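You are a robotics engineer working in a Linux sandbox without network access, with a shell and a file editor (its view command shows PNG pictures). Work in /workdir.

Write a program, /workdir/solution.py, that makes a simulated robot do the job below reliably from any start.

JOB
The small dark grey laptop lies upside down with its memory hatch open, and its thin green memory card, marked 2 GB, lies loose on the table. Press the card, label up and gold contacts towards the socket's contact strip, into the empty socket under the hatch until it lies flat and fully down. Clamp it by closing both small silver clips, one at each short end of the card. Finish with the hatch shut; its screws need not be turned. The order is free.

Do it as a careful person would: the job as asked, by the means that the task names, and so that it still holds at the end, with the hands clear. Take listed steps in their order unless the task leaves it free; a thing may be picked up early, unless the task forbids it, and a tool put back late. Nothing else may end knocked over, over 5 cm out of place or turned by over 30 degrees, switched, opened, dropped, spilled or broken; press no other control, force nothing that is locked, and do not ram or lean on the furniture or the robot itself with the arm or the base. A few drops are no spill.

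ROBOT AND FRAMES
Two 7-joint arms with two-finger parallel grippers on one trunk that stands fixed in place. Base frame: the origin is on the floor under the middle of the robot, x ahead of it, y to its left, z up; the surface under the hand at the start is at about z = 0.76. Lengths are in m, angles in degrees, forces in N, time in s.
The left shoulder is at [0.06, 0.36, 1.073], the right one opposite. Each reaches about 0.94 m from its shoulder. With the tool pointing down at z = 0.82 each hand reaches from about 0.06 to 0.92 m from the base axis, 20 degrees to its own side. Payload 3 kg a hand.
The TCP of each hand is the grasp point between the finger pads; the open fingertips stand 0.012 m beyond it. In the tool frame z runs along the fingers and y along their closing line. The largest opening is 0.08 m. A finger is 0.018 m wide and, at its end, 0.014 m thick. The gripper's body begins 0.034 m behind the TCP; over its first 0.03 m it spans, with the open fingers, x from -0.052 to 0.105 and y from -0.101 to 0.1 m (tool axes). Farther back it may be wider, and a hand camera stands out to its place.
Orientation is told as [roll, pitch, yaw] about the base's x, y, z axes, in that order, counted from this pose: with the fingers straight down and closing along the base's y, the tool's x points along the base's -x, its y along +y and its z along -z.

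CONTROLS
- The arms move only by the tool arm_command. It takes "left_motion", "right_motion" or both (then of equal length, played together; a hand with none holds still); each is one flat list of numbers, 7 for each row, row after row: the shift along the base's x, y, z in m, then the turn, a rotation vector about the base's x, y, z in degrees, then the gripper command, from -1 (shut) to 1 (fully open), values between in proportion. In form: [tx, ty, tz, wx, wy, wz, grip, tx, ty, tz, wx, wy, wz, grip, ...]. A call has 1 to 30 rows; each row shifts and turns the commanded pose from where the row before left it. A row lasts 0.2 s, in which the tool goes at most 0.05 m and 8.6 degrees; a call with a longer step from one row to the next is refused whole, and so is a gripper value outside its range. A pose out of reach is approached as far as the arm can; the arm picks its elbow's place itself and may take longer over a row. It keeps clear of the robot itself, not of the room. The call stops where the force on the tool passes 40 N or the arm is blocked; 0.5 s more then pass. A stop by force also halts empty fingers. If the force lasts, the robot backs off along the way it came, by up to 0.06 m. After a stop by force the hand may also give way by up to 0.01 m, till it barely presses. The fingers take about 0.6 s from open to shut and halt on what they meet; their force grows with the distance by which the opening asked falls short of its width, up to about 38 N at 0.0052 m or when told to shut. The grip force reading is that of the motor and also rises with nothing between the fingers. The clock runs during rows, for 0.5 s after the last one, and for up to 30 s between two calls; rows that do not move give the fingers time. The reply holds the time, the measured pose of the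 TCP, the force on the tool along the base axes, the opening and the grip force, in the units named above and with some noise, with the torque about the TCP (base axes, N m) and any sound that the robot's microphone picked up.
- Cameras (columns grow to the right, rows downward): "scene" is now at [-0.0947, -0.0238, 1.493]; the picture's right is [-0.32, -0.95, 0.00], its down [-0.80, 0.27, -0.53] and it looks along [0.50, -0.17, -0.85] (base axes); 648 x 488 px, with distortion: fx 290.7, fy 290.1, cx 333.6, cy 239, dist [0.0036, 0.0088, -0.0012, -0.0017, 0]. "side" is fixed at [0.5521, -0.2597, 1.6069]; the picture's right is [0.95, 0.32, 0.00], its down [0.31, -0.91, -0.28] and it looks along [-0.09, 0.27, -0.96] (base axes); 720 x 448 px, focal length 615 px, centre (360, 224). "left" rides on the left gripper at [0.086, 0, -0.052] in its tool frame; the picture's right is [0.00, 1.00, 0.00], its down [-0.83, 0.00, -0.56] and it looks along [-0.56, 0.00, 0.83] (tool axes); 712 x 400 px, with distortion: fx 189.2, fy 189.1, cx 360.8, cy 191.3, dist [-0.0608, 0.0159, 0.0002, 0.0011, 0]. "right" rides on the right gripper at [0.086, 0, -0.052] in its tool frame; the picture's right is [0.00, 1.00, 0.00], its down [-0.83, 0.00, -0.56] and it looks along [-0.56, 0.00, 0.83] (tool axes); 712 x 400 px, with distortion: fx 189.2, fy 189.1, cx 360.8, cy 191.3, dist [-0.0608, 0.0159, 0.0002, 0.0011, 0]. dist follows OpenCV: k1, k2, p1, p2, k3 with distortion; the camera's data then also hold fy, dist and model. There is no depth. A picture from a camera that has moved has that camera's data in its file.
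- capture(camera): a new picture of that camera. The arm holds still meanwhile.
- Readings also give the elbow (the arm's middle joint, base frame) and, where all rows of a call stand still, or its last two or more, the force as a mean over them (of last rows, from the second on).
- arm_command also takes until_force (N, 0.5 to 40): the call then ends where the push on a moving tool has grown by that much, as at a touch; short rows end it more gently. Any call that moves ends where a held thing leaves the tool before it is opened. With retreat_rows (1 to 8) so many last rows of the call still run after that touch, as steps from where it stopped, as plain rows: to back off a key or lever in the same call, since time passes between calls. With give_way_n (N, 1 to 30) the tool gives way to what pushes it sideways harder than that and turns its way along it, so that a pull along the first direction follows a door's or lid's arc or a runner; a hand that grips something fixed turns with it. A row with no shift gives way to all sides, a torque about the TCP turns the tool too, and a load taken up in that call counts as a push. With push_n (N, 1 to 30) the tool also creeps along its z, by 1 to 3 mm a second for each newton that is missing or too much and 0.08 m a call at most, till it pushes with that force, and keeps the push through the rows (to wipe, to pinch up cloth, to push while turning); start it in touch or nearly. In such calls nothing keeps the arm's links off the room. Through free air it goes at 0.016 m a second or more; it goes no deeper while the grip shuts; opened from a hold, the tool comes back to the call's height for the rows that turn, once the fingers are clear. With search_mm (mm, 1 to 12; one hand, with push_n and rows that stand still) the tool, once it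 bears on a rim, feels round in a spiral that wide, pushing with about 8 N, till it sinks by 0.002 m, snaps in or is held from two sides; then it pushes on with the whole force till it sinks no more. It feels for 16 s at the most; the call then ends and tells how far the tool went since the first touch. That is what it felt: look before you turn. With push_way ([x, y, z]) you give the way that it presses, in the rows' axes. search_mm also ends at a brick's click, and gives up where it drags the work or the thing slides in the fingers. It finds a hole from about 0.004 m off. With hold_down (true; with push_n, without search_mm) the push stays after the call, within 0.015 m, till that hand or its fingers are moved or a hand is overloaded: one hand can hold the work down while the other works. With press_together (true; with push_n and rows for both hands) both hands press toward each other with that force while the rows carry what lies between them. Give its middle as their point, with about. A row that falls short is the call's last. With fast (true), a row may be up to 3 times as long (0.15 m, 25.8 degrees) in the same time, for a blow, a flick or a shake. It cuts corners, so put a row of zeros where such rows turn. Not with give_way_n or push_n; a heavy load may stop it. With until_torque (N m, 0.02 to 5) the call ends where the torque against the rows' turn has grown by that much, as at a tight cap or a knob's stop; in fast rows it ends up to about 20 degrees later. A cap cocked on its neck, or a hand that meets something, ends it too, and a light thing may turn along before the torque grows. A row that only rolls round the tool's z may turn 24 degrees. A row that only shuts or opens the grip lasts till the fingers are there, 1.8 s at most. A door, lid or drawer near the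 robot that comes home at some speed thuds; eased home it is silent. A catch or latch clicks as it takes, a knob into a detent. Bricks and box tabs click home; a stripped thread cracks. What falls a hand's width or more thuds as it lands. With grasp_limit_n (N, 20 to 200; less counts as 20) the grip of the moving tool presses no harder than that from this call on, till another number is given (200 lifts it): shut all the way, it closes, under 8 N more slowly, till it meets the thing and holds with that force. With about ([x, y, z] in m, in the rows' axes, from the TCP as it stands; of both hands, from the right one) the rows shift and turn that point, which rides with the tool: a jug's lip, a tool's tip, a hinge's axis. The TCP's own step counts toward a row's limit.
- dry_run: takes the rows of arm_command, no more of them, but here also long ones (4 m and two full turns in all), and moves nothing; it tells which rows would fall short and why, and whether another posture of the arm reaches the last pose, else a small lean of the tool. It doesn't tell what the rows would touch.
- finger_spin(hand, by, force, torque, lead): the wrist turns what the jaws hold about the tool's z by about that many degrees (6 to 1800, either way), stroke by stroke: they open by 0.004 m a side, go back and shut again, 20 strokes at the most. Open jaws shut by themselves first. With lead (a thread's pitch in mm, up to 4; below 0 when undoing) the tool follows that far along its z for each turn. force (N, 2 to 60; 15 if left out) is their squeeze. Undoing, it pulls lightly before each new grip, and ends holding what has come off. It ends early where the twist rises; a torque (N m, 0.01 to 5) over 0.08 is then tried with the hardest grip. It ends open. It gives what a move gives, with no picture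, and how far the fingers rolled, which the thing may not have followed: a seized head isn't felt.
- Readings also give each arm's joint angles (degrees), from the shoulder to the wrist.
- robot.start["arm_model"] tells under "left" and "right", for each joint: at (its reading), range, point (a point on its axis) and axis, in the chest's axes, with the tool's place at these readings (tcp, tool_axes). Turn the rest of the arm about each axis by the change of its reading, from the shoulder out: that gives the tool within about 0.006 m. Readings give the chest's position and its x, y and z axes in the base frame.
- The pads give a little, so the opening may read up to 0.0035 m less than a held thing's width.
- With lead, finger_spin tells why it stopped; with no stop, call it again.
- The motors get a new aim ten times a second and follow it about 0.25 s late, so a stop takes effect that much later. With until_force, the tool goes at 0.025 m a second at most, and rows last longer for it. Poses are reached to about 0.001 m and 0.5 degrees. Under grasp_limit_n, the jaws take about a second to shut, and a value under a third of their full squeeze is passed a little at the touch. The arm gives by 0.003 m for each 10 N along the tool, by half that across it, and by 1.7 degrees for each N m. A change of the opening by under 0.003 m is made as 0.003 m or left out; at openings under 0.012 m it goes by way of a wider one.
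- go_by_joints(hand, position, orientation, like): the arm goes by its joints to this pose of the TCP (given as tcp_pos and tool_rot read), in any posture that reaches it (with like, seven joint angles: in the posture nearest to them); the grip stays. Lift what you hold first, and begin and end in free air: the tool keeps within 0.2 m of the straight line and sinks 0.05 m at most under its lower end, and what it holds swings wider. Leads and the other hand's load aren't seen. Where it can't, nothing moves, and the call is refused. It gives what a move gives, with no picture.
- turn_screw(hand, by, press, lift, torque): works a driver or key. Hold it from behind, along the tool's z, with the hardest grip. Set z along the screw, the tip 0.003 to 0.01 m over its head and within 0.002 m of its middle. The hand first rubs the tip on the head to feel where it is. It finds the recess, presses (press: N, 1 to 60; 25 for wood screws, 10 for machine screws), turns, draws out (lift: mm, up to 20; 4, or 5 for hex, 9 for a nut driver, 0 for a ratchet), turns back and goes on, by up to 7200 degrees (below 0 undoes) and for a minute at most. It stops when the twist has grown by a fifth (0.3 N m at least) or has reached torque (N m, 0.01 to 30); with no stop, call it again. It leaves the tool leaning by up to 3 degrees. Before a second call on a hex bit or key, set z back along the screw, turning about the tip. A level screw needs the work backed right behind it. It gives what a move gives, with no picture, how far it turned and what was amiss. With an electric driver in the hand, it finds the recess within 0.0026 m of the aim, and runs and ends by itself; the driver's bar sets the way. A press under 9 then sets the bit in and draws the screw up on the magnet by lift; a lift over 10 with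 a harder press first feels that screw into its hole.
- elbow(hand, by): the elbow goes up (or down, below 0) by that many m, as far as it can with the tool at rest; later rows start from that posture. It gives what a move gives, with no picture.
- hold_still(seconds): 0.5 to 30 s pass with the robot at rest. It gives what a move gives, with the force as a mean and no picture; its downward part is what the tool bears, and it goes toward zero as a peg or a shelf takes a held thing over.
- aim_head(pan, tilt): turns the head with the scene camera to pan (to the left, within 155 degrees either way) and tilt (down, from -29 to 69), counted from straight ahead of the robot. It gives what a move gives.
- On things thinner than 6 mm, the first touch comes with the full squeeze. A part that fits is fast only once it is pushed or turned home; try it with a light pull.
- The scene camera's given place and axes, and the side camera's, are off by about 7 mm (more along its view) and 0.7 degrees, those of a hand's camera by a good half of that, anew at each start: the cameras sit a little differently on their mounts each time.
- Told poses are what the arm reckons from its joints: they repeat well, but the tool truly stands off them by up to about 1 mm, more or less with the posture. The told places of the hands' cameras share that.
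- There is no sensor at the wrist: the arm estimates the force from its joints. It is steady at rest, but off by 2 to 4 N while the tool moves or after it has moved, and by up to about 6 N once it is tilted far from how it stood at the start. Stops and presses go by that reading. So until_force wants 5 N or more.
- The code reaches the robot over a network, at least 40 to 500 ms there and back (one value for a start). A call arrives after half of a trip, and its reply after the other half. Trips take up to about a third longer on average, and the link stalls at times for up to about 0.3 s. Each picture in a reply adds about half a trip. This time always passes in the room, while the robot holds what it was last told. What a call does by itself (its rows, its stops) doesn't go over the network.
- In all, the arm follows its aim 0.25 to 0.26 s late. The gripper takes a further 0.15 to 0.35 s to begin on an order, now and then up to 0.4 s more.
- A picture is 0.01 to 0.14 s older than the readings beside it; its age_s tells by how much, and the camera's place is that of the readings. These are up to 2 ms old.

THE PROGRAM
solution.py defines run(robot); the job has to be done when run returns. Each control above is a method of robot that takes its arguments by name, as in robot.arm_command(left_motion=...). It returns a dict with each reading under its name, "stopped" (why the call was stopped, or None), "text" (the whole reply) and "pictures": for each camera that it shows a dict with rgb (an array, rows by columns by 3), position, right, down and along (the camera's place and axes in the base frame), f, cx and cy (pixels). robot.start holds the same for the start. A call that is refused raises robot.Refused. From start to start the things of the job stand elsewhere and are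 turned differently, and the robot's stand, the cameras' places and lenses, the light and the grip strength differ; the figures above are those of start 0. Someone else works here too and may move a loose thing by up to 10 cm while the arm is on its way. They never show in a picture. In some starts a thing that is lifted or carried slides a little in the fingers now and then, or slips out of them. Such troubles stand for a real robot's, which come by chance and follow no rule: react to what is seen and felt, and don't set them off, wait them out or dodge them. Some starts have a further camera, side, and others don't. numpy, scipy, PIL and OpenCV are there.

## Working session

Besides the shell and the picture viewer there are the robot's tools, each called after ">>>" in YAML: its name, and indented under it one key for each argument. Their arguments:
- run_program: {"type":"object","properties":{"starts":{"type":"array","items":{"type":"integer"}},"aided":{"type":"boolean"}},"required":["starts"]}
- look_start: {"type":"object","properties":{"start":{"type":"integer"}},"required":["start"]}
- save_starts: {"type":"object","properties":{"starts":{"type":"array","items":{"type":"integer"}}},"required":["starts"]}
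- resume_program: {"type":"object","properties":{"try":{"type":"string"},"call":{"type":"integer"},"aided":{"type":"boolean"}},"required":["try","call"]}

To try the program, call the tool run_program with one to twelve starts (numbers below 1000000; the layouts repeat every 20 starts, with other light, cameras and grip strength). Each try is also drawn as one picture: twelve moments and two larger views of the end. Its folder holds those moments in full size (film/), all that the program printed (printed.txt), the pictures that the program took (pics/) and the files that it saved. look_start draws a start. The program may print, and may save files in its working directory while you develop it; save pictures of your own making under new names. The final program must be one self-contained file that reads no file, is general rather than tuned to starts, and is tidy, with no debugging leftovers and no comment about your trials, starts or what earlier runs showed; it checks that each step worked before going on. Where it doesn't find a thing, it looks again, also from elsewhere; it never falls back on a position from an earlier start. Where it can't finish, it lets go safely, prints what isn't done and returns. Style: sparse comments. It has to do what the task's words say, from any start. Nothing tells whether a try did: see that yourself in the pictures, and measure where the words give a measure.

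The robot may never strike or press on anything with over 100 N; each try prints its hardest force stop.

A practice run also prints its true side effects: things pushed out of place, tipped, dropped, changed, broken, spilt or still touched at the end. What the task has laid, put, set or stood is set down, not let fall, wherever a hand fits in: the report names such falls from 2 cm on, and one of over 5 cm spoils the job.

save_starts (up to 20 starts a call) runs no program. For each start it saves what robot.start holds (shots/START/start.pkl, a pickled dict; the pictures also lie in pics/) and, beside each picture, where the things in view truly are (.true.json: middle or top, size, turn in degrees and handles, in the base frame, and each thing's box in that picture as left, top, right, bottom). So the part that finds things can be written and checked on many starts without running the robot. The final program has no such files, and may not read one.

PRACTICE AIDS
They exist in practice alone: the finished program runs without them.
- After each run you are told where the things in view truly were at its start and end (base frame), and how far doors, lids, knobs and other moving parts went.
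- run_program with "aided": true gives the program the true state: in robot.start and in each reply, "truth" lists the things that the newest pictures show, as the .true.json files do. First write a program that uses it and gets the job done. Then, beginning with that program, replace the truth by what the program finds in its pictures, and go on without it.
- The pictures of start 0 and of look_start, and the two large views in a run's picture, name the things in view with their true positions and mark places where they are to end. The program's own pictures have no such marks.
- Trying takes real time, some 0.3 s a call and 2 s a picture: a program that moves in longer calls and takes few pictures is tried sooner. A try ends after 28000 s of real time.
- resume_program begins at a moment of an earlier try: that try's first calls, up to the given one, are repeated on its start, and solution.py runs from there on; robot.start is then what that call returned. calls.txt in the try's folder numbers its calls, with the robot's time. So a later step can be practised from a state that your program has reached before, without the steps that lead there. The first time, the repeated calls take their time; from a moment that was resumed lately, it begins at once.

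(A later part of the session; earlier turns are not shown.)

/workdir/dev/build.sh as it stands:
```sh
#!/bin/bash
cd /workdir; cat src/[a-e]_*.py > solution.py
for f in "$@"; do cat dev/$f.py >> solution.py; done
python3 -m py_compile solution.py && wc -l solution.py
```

```bash
cd /workdir && cut -c1-220 runs/038_start604/verbose.txt | head -150
```

```text
      t2.3 use [ 449.62  450.4  1110.6     0.     -0.1     0.  ] F [ 0.6 -0.1 -1.2] w79.9 
      t4.8 find_laptop [ 539.91   -0.08 1019.7     0.1    14.9     0.1 ] F [ 0.5 -0.2  0.5] w79.9 
   look 0 find_laptop [ 539.91   -0.08 1019.7     0.1    14.9     0.1 ] w79.9 small laptop [0.47, 0.05, 0.773] y90.0 t0 | hatch 118.2 | module [0.31, 0.1, 0.762] y90.0 t0
   search laptop 0.70 [465.  42. 760.   0.   0.   0.]
      t10.8 use [ -14.8 -492.   350.8    0.2    0.     0. ] F [-0.2  1.4 -0.1] w79.9 
      t14.8 calibrate [ 24.93  -0.97 124.02   0.1   25.     0.2 ] F [-2.9  2.  -1.9] w79.9 
   look 1 calibrate [ 24.93  -0.97 124.02   0.1   25.     0.2 ] w79.9 small laptop [0.47, 0.05, 0.773] y90.0 t0 | left clip 65.0 | right clip 65.0 | hatch 118.2 | module [0.31, 0.1, 0.762] y90.0 t0
   fit laptop share 0.91 n134 [ 6.31  7.58 -2.19  0.04 -0.02 -0.69]
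      t19.5 calibrate [ 49.41  69.85 124.05  60.    11.8   -0.2 ] F [-1.4 -0.4 -0.5] w79.9 
   look 2 calibrate [ 49.41  69.85 124.05  60.    11.8   -0.2 ] w79.9 small laptop [0.47, 0.05, 0.773] y90.0 t0 | left clip 65.0 | right clip 65.0 | hatch 118.2 | module [0.31, 0.1, 0.762] y90.0 t0
   fit laptop share 1.00 n148 [ 6.06  8.85 -2.53 -0.06 -0.06  0.13]
      t24.3 calibrate [110.42   0.32 124.8    0.1   -0.1    0.1 ] F [-1.3  1.1 -1.2] w79.9 
   look 3 calibrate [110.42   0.32 124.8    0.1   -0.1    0.1 ] w79.9 small laptop [0.47, 0.05, 0.773] y90.0 t0 | left clip 65.0 | right clip 65.0 | hatch 118.2 | module [0.31, 0.1, 0.762] y90.0 t0
   fit laptop share 0.99 n133 [ 7.5   7.86 -2.51 -0.11 -0.28 -0.09]
      t29.1 calibrate [ 49.22 -69.96 125.56 -60.    12.    -0.2 ] F [ 0.1  1.8 -2.1] w79.9 
   look 4 calibrate [ 49.22 -69.96 125.56 -60.    12.    -0.2 ] w79.9 small laptop [0.47, 0.05, 0.773] y90.0 t0 | left clip 65.0 | right clip 65.0 | hatch 118.2 | module [0.31, 0.1, 0.762] y90.0 t0
   fit laptop share 0.90 n109 [ 6.32  6.53 -3.   -0.07 -0.05 -0.12]
      t33.5 calibrate [-19.74   0.08 125.48   0.1    9.8   -0.1 ] F [-0.2  0.7 -1.4] w79.9 
   look 5 calibrate [-19.74   0.08 125.48   0.1    9.8   -0.1 ] w79.9 small laptop [0.47, 0.05, 0.773] y90.0 t0 | left clip 65.0 | hatch 118.2 | module [0.31, 0.1, 0.762] y90.0 t0
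   fit laptop share 0.91 n135 [ 6.58  7.7  -1.91  0.12  0.81 -0.12]
      t37.0 calibrate [ 89.9   -0.02 124.7   -0.1    0.    -0.1 ] F [-1.8 -0.1 -1.5] w79.9 
      t40.0 calibrate [89.8  -0.02 42.5  -0.1   0.   -0.1 ] F [-0.4  1.5 -0.3] w79.9 
   look 6 calibrate [89.8  -0.02 42.5  -0.1   0.   -0.1 ] w79.9 small laptop [0.47, 0.05, 0.773] y90.0 t0 | left clip 65.0 | right clip 65.0 | hatch 118.2 | module [0.31, 0.1, 0.762] y90.0 t0
   fit laptop share 0.91 n137 [ 6.6   8.03 -1.88 -0.25 -0.28 -0.37]
   adjust [-1.    0.95 -2.66  0.04  0.26  0.35] [470.44  49.62 760.51  -0.02   0.     0.  ] 0.23
      t43.4 calibrate [68.26  0.08 34.49 -0.08  0.   -0.1 ] F [ 0.8  0.5 -0.2] w79.9 
      t48.2 calibrate [68.26  0.08 26.29 -0.08  0.   -0.1 ] F [-0.3  0.9  0.5] w79.9 stopped in row 21 (left hand): touch
   adjust [-1.    0.91 -2.62  0.05  0.26  0.35] [470.44  49.62 760.45  -0.02   0.     0.  ] 0.23
   calibrate True left mount [-1.    0.91 -2.62  0.05  0.26  0.35] L [470.44  49.62 760.45  -0.02   0.     0.  ]
      t50.9 find_laptop [ 67.56  -0.02 124.45  -0.08   0.    -0.1 ] F [-1.  -0.1 -1.6] w79.9 
      t52.7 find_laptop [ 24.89  -0.23 124.57  -0.08  25.    -0.1 ] F [-1.4  2.4 -1.5] w79.9 
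   look 7 find_laptop [ 24.89  -0.23 124.57  -0.08  25.    -0.1 ] w79.9 small laptop [0.47, 0.05, 0.773] y90.0 t0 | left clip 65.0 | right clip 65.0 | hatch 118.2 | module [0.31, 0.1, 0.762] y90.0 t0
   fit laptop share 0.91 n134 [ 0.17  0.07 -0.    0.02  0.   -0.  ]
      t55.0 find_card [ 69.29 -49.32 259.86  -0.09  15.    -0.2 ] F [-1.3  1.4 -1.6] w79.9 
   look 8 find_card [ 69.29 -49.32 259.86  -0.09  15.    -0.2 ] w79.9 small laptop [0.47, 0.05, 0.773] y90.0 t0 | hatch 118.2 | module [0.31, 0.1, 0.762] y90.0 t0
   search card 0.77 [-160.12   49.29    0.      0.01   -0.      0.  ]
   search card 0.39 [ 13.5 -57.   26.   90.    0.    0. ]
      t59.3 find_card [-160.75   50.29  124.75    0.01   -0.3     0.  ] F [-0.3  0.3 -0.3] w79.9 
   look 9 sight_card [-160.75   50.29  124.75    0.01   -0.3     0.  ] w79.9 small laptop [0.47, 0.05, 0.773] y90.0 t0 | hatch 118.2 | module [0.31, 0.1, 0.762] y90.0 t0
   search card 0.77 [-161.12   50.29    0.      0.01   -0.      0.  ]
   fit card share 1.00 n84 [-160.75   50.32   -0.      0.09   -0.      0.  ]
      t60.8 pick [-168.65   50.29  124.75    0.01   -0.3     0.  ] F [ 1.2 -0.1 -0.6] w79.9 
      t63.8 pick [-169.05   50.49   40.25    0.01   -0.3     0.  ] F [-1.2  0.3  0.9] w79.9 
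   look 10 sight_card [-169.05   50.49   40.25    0.01   -0.3     0.  ] w79.9 small laptop [0.47, 0.05, 0.773] y90.0 t0 | hatch 118.2 | module [0.31, 0.1, 0.762] y90.0 t0
   search card 0.73 [-161.75   50.31   -0.      0.09   -0.      0.  ]
   fit card share 0.96 n84 [-160.79   50.16   -0.04    0.1    -0.      0.  ]
      t65.6 pick [-168.95   50.59    9.75    0.01   -0.3     0.  ] F [ 0.  -0.3  0.5] w79.9 
   look 11 sight_card [-168.95   50.59    9.75    0.01   -0.3     0.  ] w79.9 small laptop [0.47, 0.05, 0.773] y90.0 t0 | hatch 118.2 | module [0.31, 0.1, 0.762] y90.0 t0
   search card 0.70 [-161.79   50.16   -0.04    0.1    -0.      0.  ]
   fit card share 1.00 n84 [-160.39   50.04   -0.31    0.52    0.      0.  ]
      t66.8 pick [-168.95   50.59    4.85    0.51   -0.3     0.  ] F [-0.1  0.4  0.1] w79.9 
      t69.8 pick [-168.77   50.09    0.35    0.51   -0.2     0.  ] F [0.4 1.4 0.8] w79.9 stopped in row 12 (left hand): touch
      t70.7 pick [-168.65   49.99    0.35    0.51   -0.3     0.  ] F [0.7 1.  0.6] w79.9 
      t72.7 pick [-168.65   49.99    0.35    0.51   -0.3     0.  ] F [0.6 1.1 0.4] w72.0 
      t75.5 pick [-168.65   49.99    0.45    0.51   -0.3     0.  ] F [0.6 1.1 0.4] w66.6 
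   look 12 pick [-168.65   49.99    0.45    0.51   -0.3     0.  ] w66.6 small laptop [0.47, 0.05, 0.773] y90.0 t0 | hatch 118.2 | module [0.31, 0.1, 0.762] y90.0 t0
   fit card share 0.94 n82 [-160.43   50.27   -0.17    0.49   -0.3     0.  ]
   in_hand [ 8.22  0.21 -0.66 -0.02  0.    0.  ]
      t79.5 shove [  69.56 -149.03  124.55    0.01    0.2    -0.2 ] F [-0.5 -0.7  0.4] w0.0 
      t83.3 shove [  69.58 -149.63   10.95    0.01    0.1    -0.2 ] F [-2.2  0.9  0.1] w0.0 
      t85.9 shove [  69.66 -114.31   11.25    0.01    0.2    -0.1 ] F [-0.9 -1.5 -0.8] w0.0 
      t86.9 shove [  69.66 -119.31   11.45    0.01    0.2    -0.1 ] F [-0.7  1.  -0.8] w0.0 
      t89.9 shove [  69.6  -119.79  125.25    0.31   -0.      0.  ] F [-0.5  0.5  0.1] w79.6 
      t94.0 shove [ -21.86 -498.8   350.85    0.31   -0.      0.  ] F [-1.   0.8  0.2] w79.6 
   look 13 carry_low [ -21.86 -498.8   350.85    0.31   -0.      0.  ] w79.6 small laptop [0.461, 0.086, 0.773] y94.0 t0 | hatch 120.0 | module [0.31, 0.1, 0.762] y90.0 t0
   search laptop 0.63 [-15.  21.   0.   6.   0.   0.]
   carry_low False
      t97.6 lay_in [-168.94   49.71  124.05    0.51    0.1     0.1 ] F [-0.5  0.7 -1.7] w66.6 
      t99.9 lay_in [  9.24  -0.23 130.46   0.21  24.9   -0.1 ] F [-2.4  2.5 -2.2] w66.6 
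   look 14 recheck [  9.24  -0.23 130.46   0.21  24.9   -0.1 ] w66.6 small laptop [0.461, 0.086, 0.773] y94.0 t0 | left clip 65.0 | right clip 65.0 | hatch 120.0 | module [0.488, 0.05, 0.888] y90.0 t25
   fit card share 0.95 n80 [ 16.64  -0.27 126.29   0.14  25.85  -0.02]
   in_hand [ 8.47 -0.07 -0.67 -0.05  0.95  0.11]
   fit laptop share 0.29 n47 [-6.77 -0.76 -0.    0.65 -0.   -0.  ]
FAILED the laptop has moved in recheck
      t102.3 put_back [-168.69   49.99  124.25    0.61   -0.1     0.  ] F [ 1.2 -0.3 -0.7] w66.6 
      t105.9 put_back [-168.49   49.99   12.05    0.61   -0.1     0.  ] F [-0.1  0.6  1.3] w66.6 
      t112.0 put_back [-168.79   50.09    0.15    0.61   -0.1     0.  ] F [-0.3  1.6  0.1] w66.6 stopped in row 27 (left hand): touch
      t114.0 put_back [-168.79   49.99    0.15    0.61   -0.1     0.  ] F [-0.3  1.5  0.1] w79.6 
      t117.2 find_laptop [-168.69   49.59  125.55    0.61   -0.1     0.  ] F [ 0.1  1.6 -1.7] w79.6 
      t120.0 find_laptop [ 69.01 -49.85 260.35   0.11  14.9    0.2 ] F [-2.   1.1 -0.6] w79.6 
   look 15 find_laptop [ 69.01 -49.85 260.35   0.11  14.9    0.2 ] w79.6 small laptop [0.461, 0.086, 0.773] y94.0 t0 | hatch 120.0 | module [0.31, 0.1, 0.762] y90.0 t0
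   search laptop 0.63 [-8.61 34.31  0.    6.01 -0.    0.  ]
      t124.1 find_laptop [ 24.9   -0.17 125.16   0.2   24.9   -0.1 ] F [-2.   1.1 -0.6] w79.6 
   look 16 find_laptop [ 24.9   -0.17 125.16   0.2   24.9   -0.1 ] w79.6 small laptop [0.461, 0.086, 0.773] y94.0 t0 | left clip 65.0 | right clip 65.0 | hatch 120.0 | module [0.31, 0.1, 0.762] y90.0 t0
   fit laptop share 0.90 n133 [-0.03  1.24 -0.   -2.1   0.   -0.  ]
      t126.3 find_card [ 72.02 -90.33 259.45  -4.    14.8    0.  ] F [-2.3  1.4 -1.7] w79.6 
   look 17 find_card [ 72.02 -90.33 259.45  -4.    14.8    0.  ] w79.6 small laptop [0.461, 0.086, 0.773] y94.0 t0 | hatch 120.0 | module [0.31, 0.1, 0.762] y90.0 t0
   search card 0.76 [-149.96   25.52   -0.     -3.9    -0.      0.  ]
   search card 0.40 [  6. -57.  26.  90.   0.   0.]
      t130.7 find_card [-150.17   24.98  125.35    0.2    -0.1    -0.3 ] F [ 0.6 -0.9 -0.5] w79.6 
   look 18 sight_card [-150.17   24.98  125.35    0.2    -0.1    -0.3 ] w79.6 small laptop [0.461, 0.086, 0.773] y94.0 t0 | hatch 120.0 | module [0.31, 0.1, 0.762] y90.0 t0
   search card 0.76 [-150.96   25.59   -0.     -3.9    -0.      0.  ]
   fit card share 0.99 n84 [-150.57   25.29   -0.03   -3.34   -0.      0.  ]
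      t132.1 pick [-158.55   25.65  125.05   -3.2    -0.1    -0.3 ] F [ 1.1  0.8 -0.6] w79.6 
      t135.1 pick [-158.72   24.66   39.75   -3.1    -0.1    -0.3 ] F [-1.1  0.2  1.1] w79.6 
   look 19 sight_card [-158.72   24.66   39.75   -3.1    -0.1    -0.3 ] w79.6 small laptop [0.461, 0.086, 0.773] y94.0 t0 | hatch 120.0 | module [0.31, 0.1, 0.762] y90.0 t0
   search card 0.73 [-151.63   24.35   -0.03   -3.34   -0.      0.  ]
   fit card share 0.96 n84 [-150.41   24.84   -0.01   -3.56   -0.      0.  ]
      t136.9 pick [-158.39   25.05    9.95   -3.6    -0.1    -0.2 ] F [-0.6  1.6  1.1] w79.6 
   look 20 sight_card [-158.39   25.05    9.95   -3.6    -0.1    -0.2 ] w79.6 small laptop [0.461, 0.086, 0.773] y94.0 t0 | hatch 120.0 | module [0.31, 0.1, 0.762] y90.0 t0
   search card 0.71 [-151.41   24.9    -0.01   -3.56   -0.      0.  ]
   fit card share 0.95 n84 [-150.29   24.78   -0.15   -3.6    -0.      0.  ]
      t138.2 pick [-158.69   24.98    4.75   -3.6    -0.1    -0.2 ] F [-1.   0.3  1.2] w79.6 
      t141.3 pick [-158.89   25.11    0.35   -3.6    -0.1    -0.1 ] F [0.1 1.5 0. ] w79.6 stopped in row 13 (left hand): touch
      t142.3 pick [-158.89   25.11    0.35   -3.6    -0.1    -0.1 ] F [0.1 1.4 0. ] w79.6 
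      t144.3 pick [-158.89   25.11    0.35   -3.6    -0.1    -0.1 ] F [0.  1.5 0. ] w71.6 
      t146.9 pick [-158.89   25.11    0.35   -3.6    -0.1    -0.1 ] F [ 0.1  1.4 -0.1] w66.6 
   look 21 pick [-158.89   25.11    0.35   -3.6    -0.1    -0.1 ] w66.6 small laptop [0.461, 0.086, 0.773] y94.0 t0 | hatch 120.0 | module [0.31, 0.1, 0.762] y90.0 t0
   fit card share 0.99 n84 [-150.17   24.66   -0.28   -3.63   -0.1    -0.1 ]
   in_hand [ 8.72  0.1  -0.64 -0.03  0.    0.  ]
   look 22 carry_low [ -49.44 -532.2   350.85   -3.6    -0.      0.  ] w79.6 small laptop [0.461, 0.086, 0.773] y94.0 t0 | hatch 120.0 | module [0.31, 0.1, 0.762] y90.0 t0
   search laptop 0.64 [ -9. -12.   0.   0.   0.  -0.]
      t149.8 carry_low [-158.68   25.2    37.75   -3.6    -0.1    -0.1 ] F [-0.4  0.1 -2.7] w66.6 
      t156.2 carry_low [59.89 -0.38 37.95  0.   -0.1   0.1 ] F [-0.8  0.2 -1.3] w66.6 
   carry_low True
   look 23 recheck [59.89 -0.38 37.95  0.   -0.1   0.1 ] w66.6 small laptop [0.461, 0.086, 0.773] y94.0 t0 | left clip 65.0 | right clip 65.0 | hatch 120.0 | module [0.53, 0.09, 0.799] y94.0 t0
   fit card share 0.99 n84 [68.62 -0.57 37.38 -0.07  0.55  0.12]
   in_hand [ 8.73 -0.2  -0.59 -0.07  0.65  0.02]
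   fit laptop share 0.85 n140 [ 0.02 -0.08  0.   -0.26 -0.    0.  ]
      t158.9 lay_in [19.23 -0.39 44.3   0.06 24.2  -0.  ] F [-0.8  1.6 -1.2] w66.6 
   look 24 recheck [19.23 -0.39 44.3   0.06 24.2  -0.  ] w66.6 small laptop [0.461, 0.086, 0.773] y94.0 t0 | left clip 65.0 | right clip 65.0 | hatch 120.0 | module [0.489, 0.087, 0.803] y94.0 t24
   fit card share 0.93 n80 [27.11 -0.42 40.1  -0.13 23.72 -0.01]
   in_hand [ 8.91 -0.04 -0.61 -0.18 -0.48  0.07]
   fit laptop share 0.87 n80 [-0.34 -0.16 -0.   -0.23  0.   -0.  ]
      t160.7 lay_in [-5.83 -1.1  43.7   0.29 25.3  -0.2 ] F [ 0.6  1.6 -0.9] w66.6 
   look 25 recheck [-5.83 -1.1  43.7   0.29 25.3  -0.2 ] w66.6 small laptop [0.461, 0.086, 0.773] y94.0 t0 | left clip 65.0 | right clip 65.0 | hatch 120.0 | module [0.464, 0.085, 0.802] y94.0 t25
   fit card share 0.93 n79 [ 2.06 -0.68 39.    0.01 25.93 -0.19]
   in_hand [ 9.15  0.39 -0.87 -0.25  0.64  0.13]
   fit laptop share 0.95 n90 [ 0.48  0.09 -0.    0.16  0.   -0.  ]
      t162.1 lay_in [-2.15 -0.15 38.5   1.63 24.    3.1 ] F [-1.7  3.  -1.7] w66.6 
      t164.3 lay_in [-1.55 -0.19 33.5   1.63 24.    3.1 ] F [-1.3  1.5  0.3] w66.6 
      t166.2 lay_in [-1.71 -2.46 33.41  1.83 24.1   3.3 ] F [-1.2  4.9 -0.1] w66.6 
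      t168.0 lay_in [-2.06 -3.03 32.12  0.63 24.4   0.  ] F [-1.2  2.5 -0.8] w66.6 
   look 26 recheck [-2.06 -3.03 32.12  0.63 24.4   0.  ] w66.6 small laptop [0.462, 0.083, 0.773] y94.0 t0 | hatch 120.0 | module [0.468, 0.083, 0.79] y94.0 t25
   fit card share 0.80 n75 [ 5.98 -2.67 27.59  0.34 25.21  0.03]
   in_hand [ 9.2   0.27 -0.8  -0.26  0.82  0.15]
   fit laptop share 0.77 n88 [-0.01 -2.31 -0.   -0.19  0.   -0.  ]
      t171.2 lay_in [ 1.38 -1.81 31.89  0.12 24.   -0.2 ] F [-5.8  1.8  1.1] w66.6 
      t173.6 lay_in [ 1.39 -1.91 31.98  0.32 23.9  -0.1 ] F [-2.   2.  -1.6] w71.6 
      t175.2 slide [ 6.8  -1.82 45.48  0.32 23.9  -0.1 ] F [-2.4  1.8 -2.6] w71.6 
      t176.8 inspect [ 4.77 -1.55 47.67  0.22 20.   -0.1 ] F [-0.1  3.5 -1.5] w79.6 
   look 27 inspect [ 4.77 -1.55 47.67  0.22 20.   -0.1 ] w79.6 small laptop [0.464, 0.082, 0.773] y93.0 t0 | left clip 65.0 | right clip 65.0 | hatch 120.0 | module [0.47, 0.082, 0.782] y93.0 t0
   search card 0.74 [ 6.  -2.  22.3  0.   0.   0. ]
   fit card share 0.92 n79 [ 7.79 -1.46 19.75 -0.16  0.31 -0.8 ]
   fit laptop share 0.87 n100 [ 2.47 -1.57 -0.   -0.02  0.   -0.  ]
   inspect [-4.68  0.11 -0.55 -0.15  0.31 -0.8 ]
      t182.7 press_home [ 2.3  -0.08 47.67  0.24 20.   -0.1 ] F [-0.1  3.5 -1.5] w0.0 
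      t184.2 press_home [-4.73 -0.37 36.47  0.24 20.   -0.1 ] F [-0.9  1.4  0.4] w0.0 
      t189.6 press_home [-4.78 -1.17 27.27  0.24 20.   -0.1 ] F [-1.4  1.   0.6] w0.0 stopped in row 24 (left hand): touch
      t193.1 press_home [ 1.09 -1.89 27.07  0.24 20.    0.  ] F [-4.1  1.7  2.7] w0.0 
```

```bash
cd /workdir && cut -c1-220 runs/038_start604/verbose.txt | sed -n 150,330p | grep -v "search\|  look" | sed 's/  */ /g' | head -140
```

```text
 t193.1 press_home [ 1.09 -1.89 27.07 0.24 20. 0. ] F [-4.1 1.7 2.7] w0.0 
 t194.3 press_home [ 1.11 -1.89 26.97 0.24 19.9 0. ] F [-5.9 2.4 8.3] w0.0 
 t195.5 press_home [ 1.03 -1.91 26.86 0.24 19.8 -0.1 ] F [-5.3 2.7 13.3] w0.0 
 t196.7 press_home [ 1.03 -1.83 26.76 0.24 19.8 -0.2 ] F [-6.4 0.9 16. ] w0.0 
 t197.9 press_home [ 1.07 -1.91 26.74 0.24 19.6 -0.1 ] F [-5.7 3.3 21.1] w0.0 
 t199.1 press_home [ 1.09 -1.83 26.64 0.24 19.5 -0.2 ] F [-4.8 1. 25.6] w0.0 
 t200.7 press_home [ 1.3 -1.73 27.17 0.24 20. -0.1 ] F [-2.4 1.2 -0.3] w0.0 
 t202.3 press_home [ 0.87 -2.2 39.67 0.24 20. -0.1 ] F [-1.3 1.9 -1.9] w0.0 
 t203.9 inspect [ 5.31 -1.66 47.87 0.24 20. -0.1 ] F [-1.6 1.2 -2. ] w79.9 
 fit card share 0.96 n81 [ 6.73 0. 19.75 -0.8 -1.21 -0.17]
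 fit laptop share 0.86 n105 [ 0.14 0.21 -0. 0.1 0. -0. ]
 inspect [-3.41 -0.21 -0.55 -0.9 -1.21 -0.17]
 t209.9 press_home [ 5.16 -1.87 47.87 0.14 20. -0.1 ] F [-1.6 1.3 -2. ] w0.0 
 t211.5 press_home [-3.27 -2.13 36.97 -0.36 20. -0.1 ] F [-1. 1.5 -1.9] w0.0 
 t216.7 press_home [-3.05 -2.14 27.27 -0.36 19.9 -0.1 ] F [-0.7 1.9 1.4] w0.0 stopped in row 23 (left hand): touch
 t219.7 press_home [ 1.07 -1.95 27.07 0.54 19.9 -0.1 ] F [-4.4 1.7 3.2] w0.0 
 t220.8 press_home [ 1.07 -1.95 26.97 0.54 19.9 -0.1 ] F [-6.4 2.7 8.8] w0.0 
 t222.0 press_home [ 1.09 -1.95 26.86 0.44 19.8 -0.1 ] F [-4.9 2.2 11. ] w0.0 
 t223.2 press_home [ 1.11 -1.95 26.75 0.54 19.7 -0.1 ] F [-6.8 3.3 16.5] w0.0 
 t224.4 press_home [ 1.13 -1.97 26.74 0.44 19.6 -0.2 ] F [-6.1 1.1 21.1] w0.0 
 t225.6 press_home [ 1.07 -1.95 26.63 0.34 19.4 -0.2 ] F [-5.3 1.1 25.8] w0.0 
 t227.2 press_home [ 1.16 -1.85 27.17 0.44 20. -0.1 ] F [-3.1 1.2 0.2] w0.0 
 t228.8 press_home [ 0.87 -2.04 39.67 0.44 19.9 -0.1 ] F [-0.6 2. -2.7] w0.0 
 t230.4 inspect [ 4.89 -1.76 48.17 0.14 19.9 -0.1 ] F [-1.1 1.2 -2.3] w79.9 
 fit card share 0.93 n80 [ 6.61 -0.22 19.87 -1.49 -2.01 -0.26]
 fit laptop share 0.84 n104 [ 0.07 -0.02 -0. -0.13 0. -0. ]
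 inspect [-3.46 -0.19 -0.43 -1.36 -2.01 -0.26]
 t236.2 press_home [ 4.82 -1.73 48.07 0.27 19.9 -0.1 ] F [-1.1 1.2 -2.3] w0.0 
 t237.8 press_home [-3.65 -2.37 37.37 -0.73 20. -0.1 ] F [-0.6 1.5 0.1] w0.0 
 t242.9 press_home [-3.63 -1.97 27.17 -0.73 20. -0.1 ] F [-1.1 1. -0.4] w0.0 stopped in row 23 (left hand): touch
 t245.9 press_home [ 1.41 -3.26 26.97 0.57 20. -0.1 ] F [-3.7 2.2 2.7] w0.0 
 t247.1 press_home [ 1.41 -3.26 26.87 0.57 20. -0.1 ] F [-5.8 3.5 8.5] w0.0 
 t248.3 press_home [ 1.35 -3.27 26.76 0.57 19.8 -0.2 ] F [-5.4 1.4 13.2] w0.0 
 t249.4 press_home [ 1.37 -3.25 26.65 0.57 19.7 -0.1 ] F [-3.7 3.4 15.4] w0.0 
 t250.6 press_home [ 1.39 -3.27 26.64 0.57 19.6 -0.2 ] F [-5.4 2.1 20.7] w0.0 
 t251.8 press_home [ 1.39 -3.26 26.54 0.47 19.6 -0.2 ] F [-7.5 3.2 26.4] w0.0 
 t253.4 press_home [ 1.11 -3.24 27.07 0.57 20. -0.1 ] F [-1.5 1.5 -0.3] w0.0 
 t255.0 press_home [ 1.04 -2.73 39.77 0.57 20. -0.1 ] F [-1.1 1.4 -3.4] w0.0 
 t256.6 inspect [ 4.93 -2.92 48.37 0.07 20. -0.1 ] F [-1.1 1.8 -2.4] w79.9 
 fit card share 0.98 n82 [ 6.57 0.07 19.29 -1.48 -1.88 -0.29]
 fit laptop share 0.83 n106 [-0.28 0.06 -0. 0.04 0. -0. ]
 inspect [-3.15 0. -1.01 -1.53 -1.88 -0.29]
 t262.5 press_home [ 5.21 -2.99 48.27 0.03 20. -0.1 ] F [-1.1 1.8 -2.4] w0.0 
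 t264.1 press_home [-2.98 -2.47 37.67 -0.47 20. -0.1 ] F [-0.8 1.5 -1.1] w0.0 
 t269.6 press_home [-3.31 -2.95 27.17 -0.47 20. -0.1 ] F [-0.9 1.6 -0.5] w0.0 stopped in row 25 (left hand): touch
 t272.7 press_home [ 1.51 -3.34 27.27 0.93 19.9 -0.1 ] F [-3.2 3. 2.6] w0.0 
 t273.9 press_home [ 1.51 -3.33 27.17 0.83 19.9 -0.1 ] F [-5.8 3.6 8.6] w0.0 
 t275.0 press_home [ 1.52 -3.33 27.06 0.83 19.8 -0.1 ] F [-5.2 3.7 13.4] w0.0 
 t276.2 press_home [ 1.56 -3.35 26.94 0.83 19.6 -0.2 ] F [-3.5 3.3 15.4] w0.0 
 t277.4 press_home [ 1.46 -3.32 26.94 0.83 19.6 -0.1 ] F [-5.3 4.3 21.1] w0.0 
 t278.6 press_home [ 1.5 -3.35 26.83 0.93 19.4 -0.2 ] F [-4.6 4.4 25.8] w0.0 
 t280.2 press_home [ 1.7 -3.34 27.37 0.83 19.9 -0.1 ] F [-0.9 1.6 0.7] w0.0 
 t281.8 press_home [ 1.61 -2.94 39.37 0.83 20. -0.1 ] F [-0.8 0.7 -2.8] w0.0 
 t283.4 inspect [ 5.82 -3.13 48.07 0.13 19.9 -0.1 ] F [-2. 1.9 -1.8] w79.9 
 fit card share 0.94 n81 [ 7.06 0.15 19.61 -1.71 -1.52 -0.94]
 fit laptop share 0.77 n106 [ 0.44 0.06 -0. 0.03 0. -0. ]
 inspect [-3.38 0.08 -0.69 -1.74 -1.52 -0.94]
 t289.4 press_home [ 5.37 -3.2 48.07 0.1 19.9 -0.1 ] F [-2. 1.9 -1.8] w0.0 
 t291.0 press_home [-2.78 -3.84 37.37 -0.9 19.9 -0.1 ] F [0. 1.5 0.6] w0.0 
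 t296.6 press_home [-2.58 -3.75 27.17 -0.9 19.9 -0.1 ] F [-1.6 2.2 1.2] w0.0 stopped in row 25 (left hand): touch
 t299.7 press_home [ 1.12 -4.1 27.37 0.9 19.9 -0.1 ] F [-5.8 2.5 3.2] w0.0 
 t300.9 press_home [ 1.14 -4.1 27.26 0.9 19.8 -0.1 ] F [-7.8 3.3 8.9] w0.0 
 t302.0 press_home [ 1.16 -4.1 27.15 0.9 19.7 -0.1 ] F [-7.2 3.3 13.7] w0.0 
 t303.2 press_home [ 1.16 -4.02 27.05 0.9 19.7 -0.2 ] F [-8.1 1.6 16.3] w0.0 
 t304.4 press_home [ 1.1 -4.12 27.04 0.9 19.5 -0.2 ] F [-7.3 3.9 21.3] w0.0 
 t305.6 press_home [ 1.12 -4.12 26.93 0.9 19.4 -0.2 ] F [-6.7 3.9 26.2] w0.0 
 t307.2 press_home [ 1.33 -3.91 27.47 0.9 19.9 -0.1 ] F [-4.2 2.1 0.1] w0.0 
 t308.8 press_home [ 0.91 -4.29 39.77 0.9 19.9 -0.1 ] F [-1.3 1.7 -2.6] w0.0 
FAILED the card does not go down in its socket in press_home
 t311.2 find_laptop [ 0.86 -4.01 124.85 1. 19.7 -0.2 ] F [-1.2 1.9 -1.7] w79.6 
 t313.2 find_laptop [ 69.93 -89.93 260.35 -3.5 14.9 -0.1 ] F [-1.6 2.4 -1.5] w79.6 
 t317.3 find_laptop [ 24.79 0.15 124.88 0.1 25.1 -0.1 ] F [-1.9 1.7 -0.9] w79.6 
 fit laptop share 0.90 n133 [-0.07 0.6 -0. -2.36 0. -0. ]
 t319.5 find_card [ 70.55 -85.67 260.65 -3.64 14.9 -0.1 ] F [-1.7 1.7 -1.9] w79.6 
 t323.2 find_card [ 5.56 -1.03 125.55 0.26 0.1 -0.4 ] F [ 1.1 0.5 -0.6] w79.6 
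 fit card share 0.74 n79 [ 3.87 0.88 25.95 -0.68 0. -0. ]
 t324.9 inspect [ 5.26 0.19 123.77 -0.04 20. -0.1 ] F [-1. 1. -1.1] w79.6 
 t327.7 inspect [ 4.76 -0.07 48.07 -0.04 19.9 -0.1 ] F [-0.5 1.3 0.4] w79.6 
 fit card share 0.94 n79 [ 7.34 0.02 19.37 -1.85 -2.4 0.27]
 fit laptop share 0.87 n103 [ 0.27 -0.19 -0. -0.27 0. -0. ]
 inspect [-2.93 0.24 -0.93 -1.58 -2.4 0.27]
 t333.8 press_home [ 4.49 0.13 48.17 0.23 19.9 -0.1 ] F [-0.5 1.3 0.4] w0.0 
 t335.4 press_home [-2.84 -0.09 37.37 -0.77 19.9 -0.2 ] F [-1.1 1.3 -0.2] w0.0 
 t340.5 press_home [-2.73 0.01 27.37 -0.77 19.9 -0.2 ] F [-1.3 2.1 1.1] w0.0 stopped in row 23 (left hand): touch
 t343.3 press_home [ 1.06 -0.42 27.07 0.73 19.9 -0.2 ] F [-3.7 1.2 3.3] w0.0 
 t344.4 press_home [ 1.07 -0.4 26.96 0.73 19.8 -0.1 ] F [-5.7 2.3 8.9] w0.0 
 t345.6 press_home [ 1.09 -0.42 26.85 0.73 19.7 -0.2 ] F [-4.1 1.9 10.9] w0.0 
 t346.9 press_home [ 1.11 -0.42 26.74 0.73 19.6 -0.2 ] F [-6. 2.9 16.6] w0.0 
 t348.2 press_home [ 1.14 -0.33 26.74 0.63 19.5 -0.3 ] F [-5.4 0.6 20.9] w0.0 
 t349.4 press_home [ 1.08 -0.33 26.62 0.63 19.3 -0.3 ] F [-4.8 0.8 25.6] w0.0 
 t351.0 press_home [ 1.17 -0.13 27.17 0.73 19.9 -0.2 ] F [-1.5 1.5 -0.2] w0.0 
 t352.6 press_home [ 0.64 -0.7 38.97 0.73 19.9 -0.2 ] F [-1.6 1.7 -2.3] w0.0 
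 t354.2 inspect [ 4.83 -1.21 47.56 0.23 19.8 -0.2 ] F [-1.3 1.5 -2.7] w79.9 
 fit card share 0.95 n80 [ 6.55 0.28 20.19 -2.31 -1.68 0.23]
 fit laptop share 0.82 n103 [ 0.12 0.14 -0. 0.05 0. -0. ]
 inspect [-3.58 0.14 -0.11 -2.36 -1.68 0.23]
 t360.0 press_home [ 4.71 -1.35 47.56 0.18 19.8 -0.2 ] F [-1.3 1.4 -2.6] w0.0 
 t361.6 press_home [-3.55 -0.39 36.66 -0.82 19.8 -0.2 ] F [-0.4 1.4 0.4] w0.0 
 t367.1 press_home [-3.03 0.08 27.36 -0.82 19.8 -0.2 ] F [-1.3 2.8 -0.4] w0.0 stopped in row 25 (left hand): touch
 t370.3 press_home [ 0.4 -1.17 27.37 1.18 19.9 -0.2 ] F [-4.9 1. 2.9] w0.0 
 t371.5 press_home [ 0.5 -1.15 27.27 1.18 19.9 -0.1 ] F [-7.7 4. 9.2] w0.0 
 t372.7 press_home [ 0.54 -1.17 27.15 1.18 19.7 -0.2 ] F [-7. 1.9 13.7] w0.0 
 t373.9 press_home [ 0.46 -1.16 27.04 1.08 19.6 -0.2 ] F [-5.6 1.4 15.6] w0.0 
 t375.1 press_home [ 0.46 -1.16 26.94 1.08 19.6 -0.2 ] F [-7.4 2.4 21.2] w0.0 
 t376.3 press_home [ 0.5 -1.07 26.93 0.98 19.4 -0.3 ] F [-7.1 0.3 25.6] w0.0 
 t377.9 press_home [ 1.17 -0.2 27.36 1.28 19.8 -0.1 ] F [-2.3 0.7 -0.2] w0.0 
 t379.5 press_home [ 1.15 -0.59 39.06 1.18 19.8 -0.1 ] F [-1.3 2.5 -2.2] w0.0 
 t381.1 inspect [ 5.45 -0.6 48.26 0.28 19.8 -0.2 ] F [-2. 1.7 -3. ] w79.6 
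 fit card share 0.96 n82 [ 6.86 0.51 19.74 -2.09 -1.22 -0.27]
 fit laptop share 0.83 n103 [ 0.01 0.02 -0. -0.01 0. -0. ]
 inspect [-3.14 0.49 -0.56 -2.08 -1.22 -0.27]
 t386.9 press_home [ 5.45 -0.62 48.26 0.29 19.8 -0.2 ] F [-1.9 1.8 -3. ] w0.0 
 t388.5 press_home [-2.65 -0.27 37.16 -0.71 19.8 -0.2 ] F [-0.3 2.5 -0.5] w0.0 
 t393.5 press_home [-2.34 -0.19 27.36 -0.71 19.8 -0.2 ] F [-1.1 1.5 1.3] w0.0 stopped in row 22 (left hand): touch
 t396.7 press_home [ 0.83 -0.88 27.56 1.09 19.8 -0.1 ] F [-4.1 2.7 3. ] w0.0 heard: snap
 t397.7 press_home [ 1.6 -1.45 27.46 1.09 19.8 -0.2 ] F [-2.6 2.1 -1.3] w0.0 heard: pop
 t399.3 press_home [ 1.91 -1.27 39.06 1.09 19.8 -0.2 ] F [-1.2 1. -1.6] w0.0 
 t400.9 inspect [ 6.51 -0.96 47.37 -0.01 19.9 -0.2 ] F [-3. 2.8 -1.2] w79.9 
 fit card share 0.95 n81 [10.21 0.19 19.73 -1.75 -0.96 0.11]
 fit laptop share 0.83 n102 [ 0.53 -0.04 -0. -0.02 0. -0. ]
 inspect [-0.32 0.23 -0.57 -1.73 -0.96 0.11]
 t402.7 inspect [ 5.98 -0.92 47.37 0.02 19.9 -0.2 ] F [-2.9 2.8 -1.2] w79.9 
 fit card share 0.99 n83 [ 9.65 0.24 19.69 -1.26 -1.52 0.6 ]
 fit laptop share 0.82 n104 [-0.02 -0.07 -0. 0.04 0. -0. ]
 inspect [-0.34 0.3 -0.61 -1.29 -1.52 0.6 ]
 clip_shut False
 clip_shut False
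 t406.8 close_clips [ 6.09 -0.87 47.37 -0.02 19.9 -0.2 ] F [-2.9 2.8 -1.2] w40.0 
 t409.1 close_clip [ -4.21 -24.44 33.15 0.08 14.8 -0.2 ] F [-1.2 1.3 -0.1] w40.0 
 t412.6 close_clip [ -4.22 -24.54 28.05 0.08 14.8 -0.2 ] F [-0.3 1.3 0.3] w40.0 stopped in row 15 (left hand): touch
 t417.9 slide [ -3.58 -12.17 28.75 0.08 14.8 -0.3 ] F [-1.4 -0.9 0.4] w40.3 heard: snap
 t419.0 close_clip [ -3.58 -12.19 28.65 -0.02 14.8 -0.4 ] F [-2.8 0.6 3.6] w40.0 
 t420.2 close_clip [ -3.69 -11.1 27.74 -0.02 14.7 -0.5 ] F [-2.2 2.2 9. ] w40.0 heard: click
 t421.4 close_clip [ -4.18 -12.12 28.75 0.08 14.8 -0.2 ] F [-0.9 0.4 -1.1] w40.0 
 t423.1 close_clip [ -3.94 -11.53 39.35 0.08 14.8 -0.2 ] F [-2.1 1.2 -1.6] w40.0 
 t425.9 close_clip [-4.05 23.54 33.25 0.08 14.8 -0.2 ] F [-0.9 2.3 0. ] w40.0 
 t428.7 close_clip [-4.05 23.56 28.55 0.08 14.8 -0.1 ] F [-1.5 1.4 -0.6] w40.0 stops so far: 1, the hardest at 40 N | stopped in row 12 (left hand): the force on the tool passed its limit at 40 N (the readings ar
 t433.9 slide [-4.32 10.65 29.25 0.08 14.8 -0.1 ] F [-2.1 2.2 -0.5] w40.0 stops so far: 1, the hardest at 40 N
 t435.1 close_clip [-4.25 10.26 28.95 0.18 14.8 0. ] F [-3.6 1.9 3. ] w40.0 stops so far: 1, the hardest at 40 N
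 t436.3 close_clip [-4.58 9.09 27.94 0.08 14.6 0. ] F [-1.9 -1.7 8.2] w39.6 heard: click | stops so far: 1, the hardest at 40 N
```

```bash
cd /workdir && for d in runs/032_start30[0-9] runs/037_start5* runs/038_start6*; do echo $d $(grep -E "^ +t[0-9.]+ inspect" $d/verbose.txt | sed 's/.*inspect \[//; s/\].*//' | awk '$3<60{printf "(%s,%s) ", $1,$2}'); done; head -c 1500 runs/038_start604/calls.txt; ls runs/038_start604
```

```text
runs/032_start300 (5.23,0.08) (5.22,0.05) (5.54,-0.1) (5.1,-0.17)
runs/032_start301 (5.54,-0.16) (5.91,0.11) (5.52,0.16) (5.81,-0.05)
runs/032_start302 (4.37,-0.23) (5.35,0.26) (5.22,-0.04) (3.99,0.15)
runs/032_start303 (4.35,-0.55) (5.14,-0.51) (4.96,-0.58) (4.72,0.01)
runs/032_start304 (4.94,0.05) (4.95,0.23) (5.06,0.52) (4.97,0.54)
runs/032_start305 (5.34,-0.2) (6.21,0.26) (6.16,0.32) (6.35,-0.52)
runs/032_start306 (5.46,-0.08) (5.25,-0.16) (5.05,-0.14) (5.73,0.09)
runs/032_start307 (5.09,-0.47) (5.13,0.23) (5.02,0.08) (4.75,0.42)
runs/032_start308 (5.2,-0.22) (4.87,0.37) (4.83,0.23) (4.79,-0.29)
runs/032_start309 (5.37,-1.56) (5.43,-0.91) (5.52,-0.8) (5.39,-0.5)
runs/037_start504 (4.44,0.17) (4.73,-0.02) (4.7,-0.13) (4.73,-0.05)
runs/037_start505 (4.02,-0.63) (4.07,-0.71) (4.06,-0.63) (4.25,-1.48)
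runs/037_start506 (3.98,0.08) (3.75,-0.07) (3.91,-0.2) (4.1,0.61)
runs/037_start507 (4.14,0.28) (4.33,0.66) (4.86,1.25) (4.85,0.96) (4.7,0.9) (4.49,0.36)
runs/037_start508 (3.43,-0.4) (3.44,0.31) (3.33,0.62) (3.35,0.79)
runs/037_start509 (5.29,-0.11) (5.24,0.08) (5.02,0.27) (5.24,-0.32)
runs/037_start510 (5.18,0.28) (4.94,-0.21) (5.1,-0.04) (5.15,-0.34)
runs/037_start511 (4.25,-0.26) (4.38,-0.47) (4.46,-0.7) (4.12,-0.77)
runs/038_start600 (4.21,0.15) (4.67,-0.17) (4.43,-0.1) (4.2,0.43) (4.95,0.42)
runs/038_start601 (4.88,-0.4) (5.48,0.49) (5.53,0.57) (5.6,0.3)
runs/038_start602 (4.63,0.06) (4.94,0.79) (4.91,-0.06) (5.26,0.24) (4.71,0.04)
runs/038_start603 (4.,-0.25) (3.82,0.79) (3.58,0.75) (4.07,0.07) (4.,0.23)
runs/038_start604 (4.77,-1.55) (5.31,-1.66) (4.89,-1.76) (4.93,-2.92) (5.82,-3.13) (4.76,-0.07) (4.83,-1.21) (5.45,-0.6) (6.51,-0.96) (5.98,-0.92) (5.87,-0.26)
runs/038_start605 (3.56,0.56) (4.05,0.03) (3.69,-0.16) (3.07,-0.05)
1 0.1 s dry_run
2 2.3 s arm_command
3 2.4 s dry_run
4 4.8 s arm_command
5 4.8 s capture
6 6.8 s dry_run
7 10.8 s arm_command
8 10.8 s dry_run
9 14.8 s arm_command
10 14.9 s capture
11 16.8 s dry_run
12 19.5 s arm_command
13 19.6 s capture
14 21.5 s dry_run
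15 24.3 s arm_command
16 24.4 s capture
17 26.3 s dry_run
18 29.1 s arm_command
19 29.2 s capture
20 30.9 s dry_run
21 33.5 s arm_command
22 33.6 s capture
23 35.5 s dry_run
24 37.0 s arm_command
25 40.0 s arm_command
26 40.1 s capture
27 43.4 s arm_command
28 48.2 s arm_command
29 50.9 s arm_command
30 51.0 s dry_run
31 52.7 s arm_command
32 52.8 s capture
33 53.0 s dry_run
34 55.0 s arm_command
35 55.0 s capture
36 56.5 s dry_run
37 59.3 s arm_command
38 59.4 s capture
39 59.6 s dry_run
40 60.8 s arm_command
41 63.8 s arm_command
42 63.9 s capture
43 65.6 s arm_command
44 65.7 s capture
45 66.8 s arm_command
46 69.8 s arm_command
47 70.7 s arm_command
48 72.7 s arm_command
49 75.5 s arm_command
50 75.6 s capture
51 75.7 s dry_run
52 79.5 s arm_command
53 83.3 s arm_command
54 85.9 s arm_command
55 86.9 s arm_command
56 89.9 s arm_command
57 90.0 s dry_run
58 94.0 s arm_command
59 94.0 s capture
60 97.6 s arm_command
61 97.7 s dry_run
62 99.9 s arm_command
63 100.0 s capture
64 100.2 s dry_run
65 102.3 s arm_command
66 105.9 s arm_command
67 112.0 s arm_command
68 114.0 s arm_command
69 117.2 s arm_command
70 117.3 s dry_run
71 120.0 s arm_command
72 120.1 s capture
73 122.1 s dry_run
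74 124.1 s arm_command
75 124.2 s captcalls.txt
film
film.png
log.pkl
pics
printed.txt
solution.py
verbose.txt
```

```bash
cd /workdir && grep -n "40 N" runs/038_start604/verbose.txt | head -2 | cut -c1-900; cat dev/x1.py | head -40
```

```text
312:      t428.7 close_clip [-4.05 23.56 28.55  0.08 14.8  -0.1 ] F [-1.5  1.4 -0.6] w40.0 stops so far: 1, the hardest at 40 N | stopped in row 12 (left hand): the force on the tool passed its limit at 40 N (the readings are from after the stop); the commanded pose is now the measured one
313:      t433.9 slide [-4.32 10.65 29.25  0.08 14.8  -0.1 ] F [-2.1  2.2 -0.5] w40.0 stops so far: 1, the hardest at 40 N


def run(robot):
    job=Job(robot); arm=job.arm=job.right; L=job.laptop=frame(570.6,-49.9,760.14,0.1); arm.mount=frame(4.78,0.94,4.51,0.24,0.02,0.09)
    arm.opening=0
    def see():
        v=arm.look(); p,m=fit(v,LAPTOP,L,(3,3,0,1,0,0),[hatch_box(L),card_box(v.hand@frame(8.1,-0.3,-0.4))],(7,4,2.5,1.5,1.5)); note('L',rel(p))
    try:
        see()
        for i in range(4):
            arm.send([frame(x=1.4)@arm.aim],0.7,1); see()
        arm.send([frame(z=1.2)@arm.aim],0.7,1); see()
        for i in range(2):
            arm.send([frame(x=1.4)@arm.aim],0.7,1); see()
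    finally:
        pickle.dump(LOG,open('log.pkl','wb')); print('\n'.join(' '.join(s.split())[:130] if 'look' not in s else '     '+s.split('module')[-1] for s in OUT if 'fit laptop' not in s and 'search' not in s))
```

```bash
cd /workdir && cat > dev/x2.py <<'EOF'


def run(robot):
    def pos(r): return np.array(r['right_tcp_pos'])*1000
    def cmd(rows,**k):
        r=robot.arm_command(right_motion=np.array(rows,float).ravel().tolist(),**k); return r
    still=[[0,0,0,0,0,0,1]]*3
    p0=pos(cmd(still)); print('start',p0)
    for name,row,n in [('y.03',[0,3e-5,0,0,0,0,1],30),('y.03',[0,3e-5,0,0,0,0,1],30),('y.03',[0,3e-5,0,0,0,0,1],30),('y.03',[0,3e-5,0,0,0,0,1],30),
        ('x.5 y.03',[5e-4,3e-5,0,0,0,0,1],30),('x-.5 y.03',[-5e-4,3e-5,0,0,0,0,1],30),('x.5 y.03',[5e-4,3e-5,0,0,0,0,1],30),('x-.5 y.03',[-5e-4,3e-5,0,0,0,0,1],30),
        ('rot',[0,0,0,0,0,.05,1],30),('rot',[0,0,0,0,0,.05,1],30)]:
        cmd([row]*n); r=cmd(still); print(name,pos(r)-p0,r['right_tool_rot'])
EOF
dev/build.sh x2
```

```text
748 solution.py
```

>>> resume_program:
  try: "032_start300"
  call: 4

```text
start 300: the program ran to its end; ended at 92 s after 21 calls; force stops 0; side effects: none; picture: runs/039_start300/film.png
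truly, at the start (base frame, m): small laptop middle [0.57, -0.05, 0.773], turned 90.0 degrees; memory hatch middle [0.525, -0.05, 0.825], turned to 118.2 degrees (shut 0.0, open 120.0); kitchen scale middle [0.47, 0.23, 0.769], turned -90.0 degrees; kitchen scale tare button middle [0.384, 0.175, 0.779], slid to -0.0 (shut 0.0, open 0.002); drinking glass middle [0.68, 0.41, 0.815], turned 90.0 degrees; memory module middle [0.41, 0.0, 0.762], turned 90.0 degrees; water beaker middle [0.81, 0.42, 0.825], turned 90.0 degrees; microfibre cloth middle [0.899, 0.151, 0.763], its own corners [[1.076, -0.006, 0.763], [1.055, 0.317, 0.764], [0.732, 0.302, 0.763], [0.753, -0.02, 0.765]], 100% lying open; pliers middle [0.797, -0.167, 0.768], turned 100.0 degrees; spray bottle trigger middle [0.998, -0.281, 0.985], turned to -0.0 degrees (shut 0.0, open 20.0)
truly, at the end (base frame, m): small laptop middle [0.57, -0.05, 0.773], turned 90.0 degrees; memory hatch middle [0.525, -0.05, 0.825], turned to 118.2 degrees (shut 0.0, open 120.0); memory module middle [0.41, 0.0, 0.762], turned 90.0 degrees; kitchen scale tare button middle [0.384, 0.175, 0.779], slid to -0.0 (shut 0.0, open 0.002); kitchen scale middle [0.47, 0.23, 0.769], turned -90.0 degrees; drinking glass middle [0.68, 0.41, 0.815], turned 90.0 degrees; pliers middle [0.797, -0.167, 0.768], turned 100.0 degrees; parts bin middle [0.65, 0.63, 0.797], turned 160.0 degrees
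truly, parts that move: memory hatch turns from 0 (shut) to 120 (open) degrees: 118.2 at the start, 118.2 to 118.2 on the way, 118.2 at the end; kitchen scale tare button slides from 0 (shut) to 2 (open) mm: -0 at the start, -0 to -0 on the way, -0 at the end; spray bottle trigger turns from 0 (shut) to 20 (open) degrees: -0 at the start, -0 to -0 on the way, -0 at the end
start [ 5.4360e+02 -4.0000e-01  1.0313e+03]
y.03 [ 0.   0.  -0.1] [0.0, 14.9, -0.1]
y.03 [ 0.   0.  -0.1] [0.0, 14.9, -0.1]
y.03 [ 0.   0.  -0.1] [0.0, 14.9, -0.1]
y.03 [0. 0. 0.] [0.0, 14.9, -0.1]
x.5 y.03 [15.1 -0.5  0.6] [0.0, 14.9, -0.1]
x-.5 y.03 [-0.2  0.1  0.7] [0.0, 14.9, -0.1]
x.5 y.03 [14.9  0.   0.1] [0.0, 14.9, -0.1]
x-.5 y.03 [0.2 0.1 0.4] [0.0, 14.9, -0.1]
rot [0.2 0.2 0.5] [0.0, 14.9, 1.4]
rot [0.1 0.3 0.5] [0.0, 14.9, 2.9]
```

```bash
cd /workdir && cat > dev/x2.py <<'EOF'


def run(robot):
    def pos(r): return np.array(r['right_tcp_pos'])*1000
    def cmd(rows,**k):
        r=robot.arm_command(right_motion=np.array(rows,float).ravel().tolist(),**k); return r
    still=[[0,0,0,0,0,0,1]]*3
    cmd([[0,5e-3,0,0,0,0,1]]); p0=pos(cmd(still))
    for name,row,n in [('y.06',[0,6e-5,0,0,0,0,1],30),('y.14',[0,14e-5,0,0,0,0,1],30),('y.46',[0,46e-5,0,0,0,0,1],30),('y.54',[0,54e-5,0,0,0,0,1],30),
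        ('rot.014',[0,0,0,0,0,.014,1],30),('rot.014',[0,0,0,0,0,.014,1],30),('rot.014',[0,0,0,0,0,.014,1],30),('rot.014',[0,0,0,0,0,.014,1],30)]:
        cmd([row]*n); r=cmd(still); print(name,(pos(r)-p0).round(2),r['right_tool_rot']); p0=pos(r)
EOF
dev/build.sh x2
```

```text
747 solution.py
```

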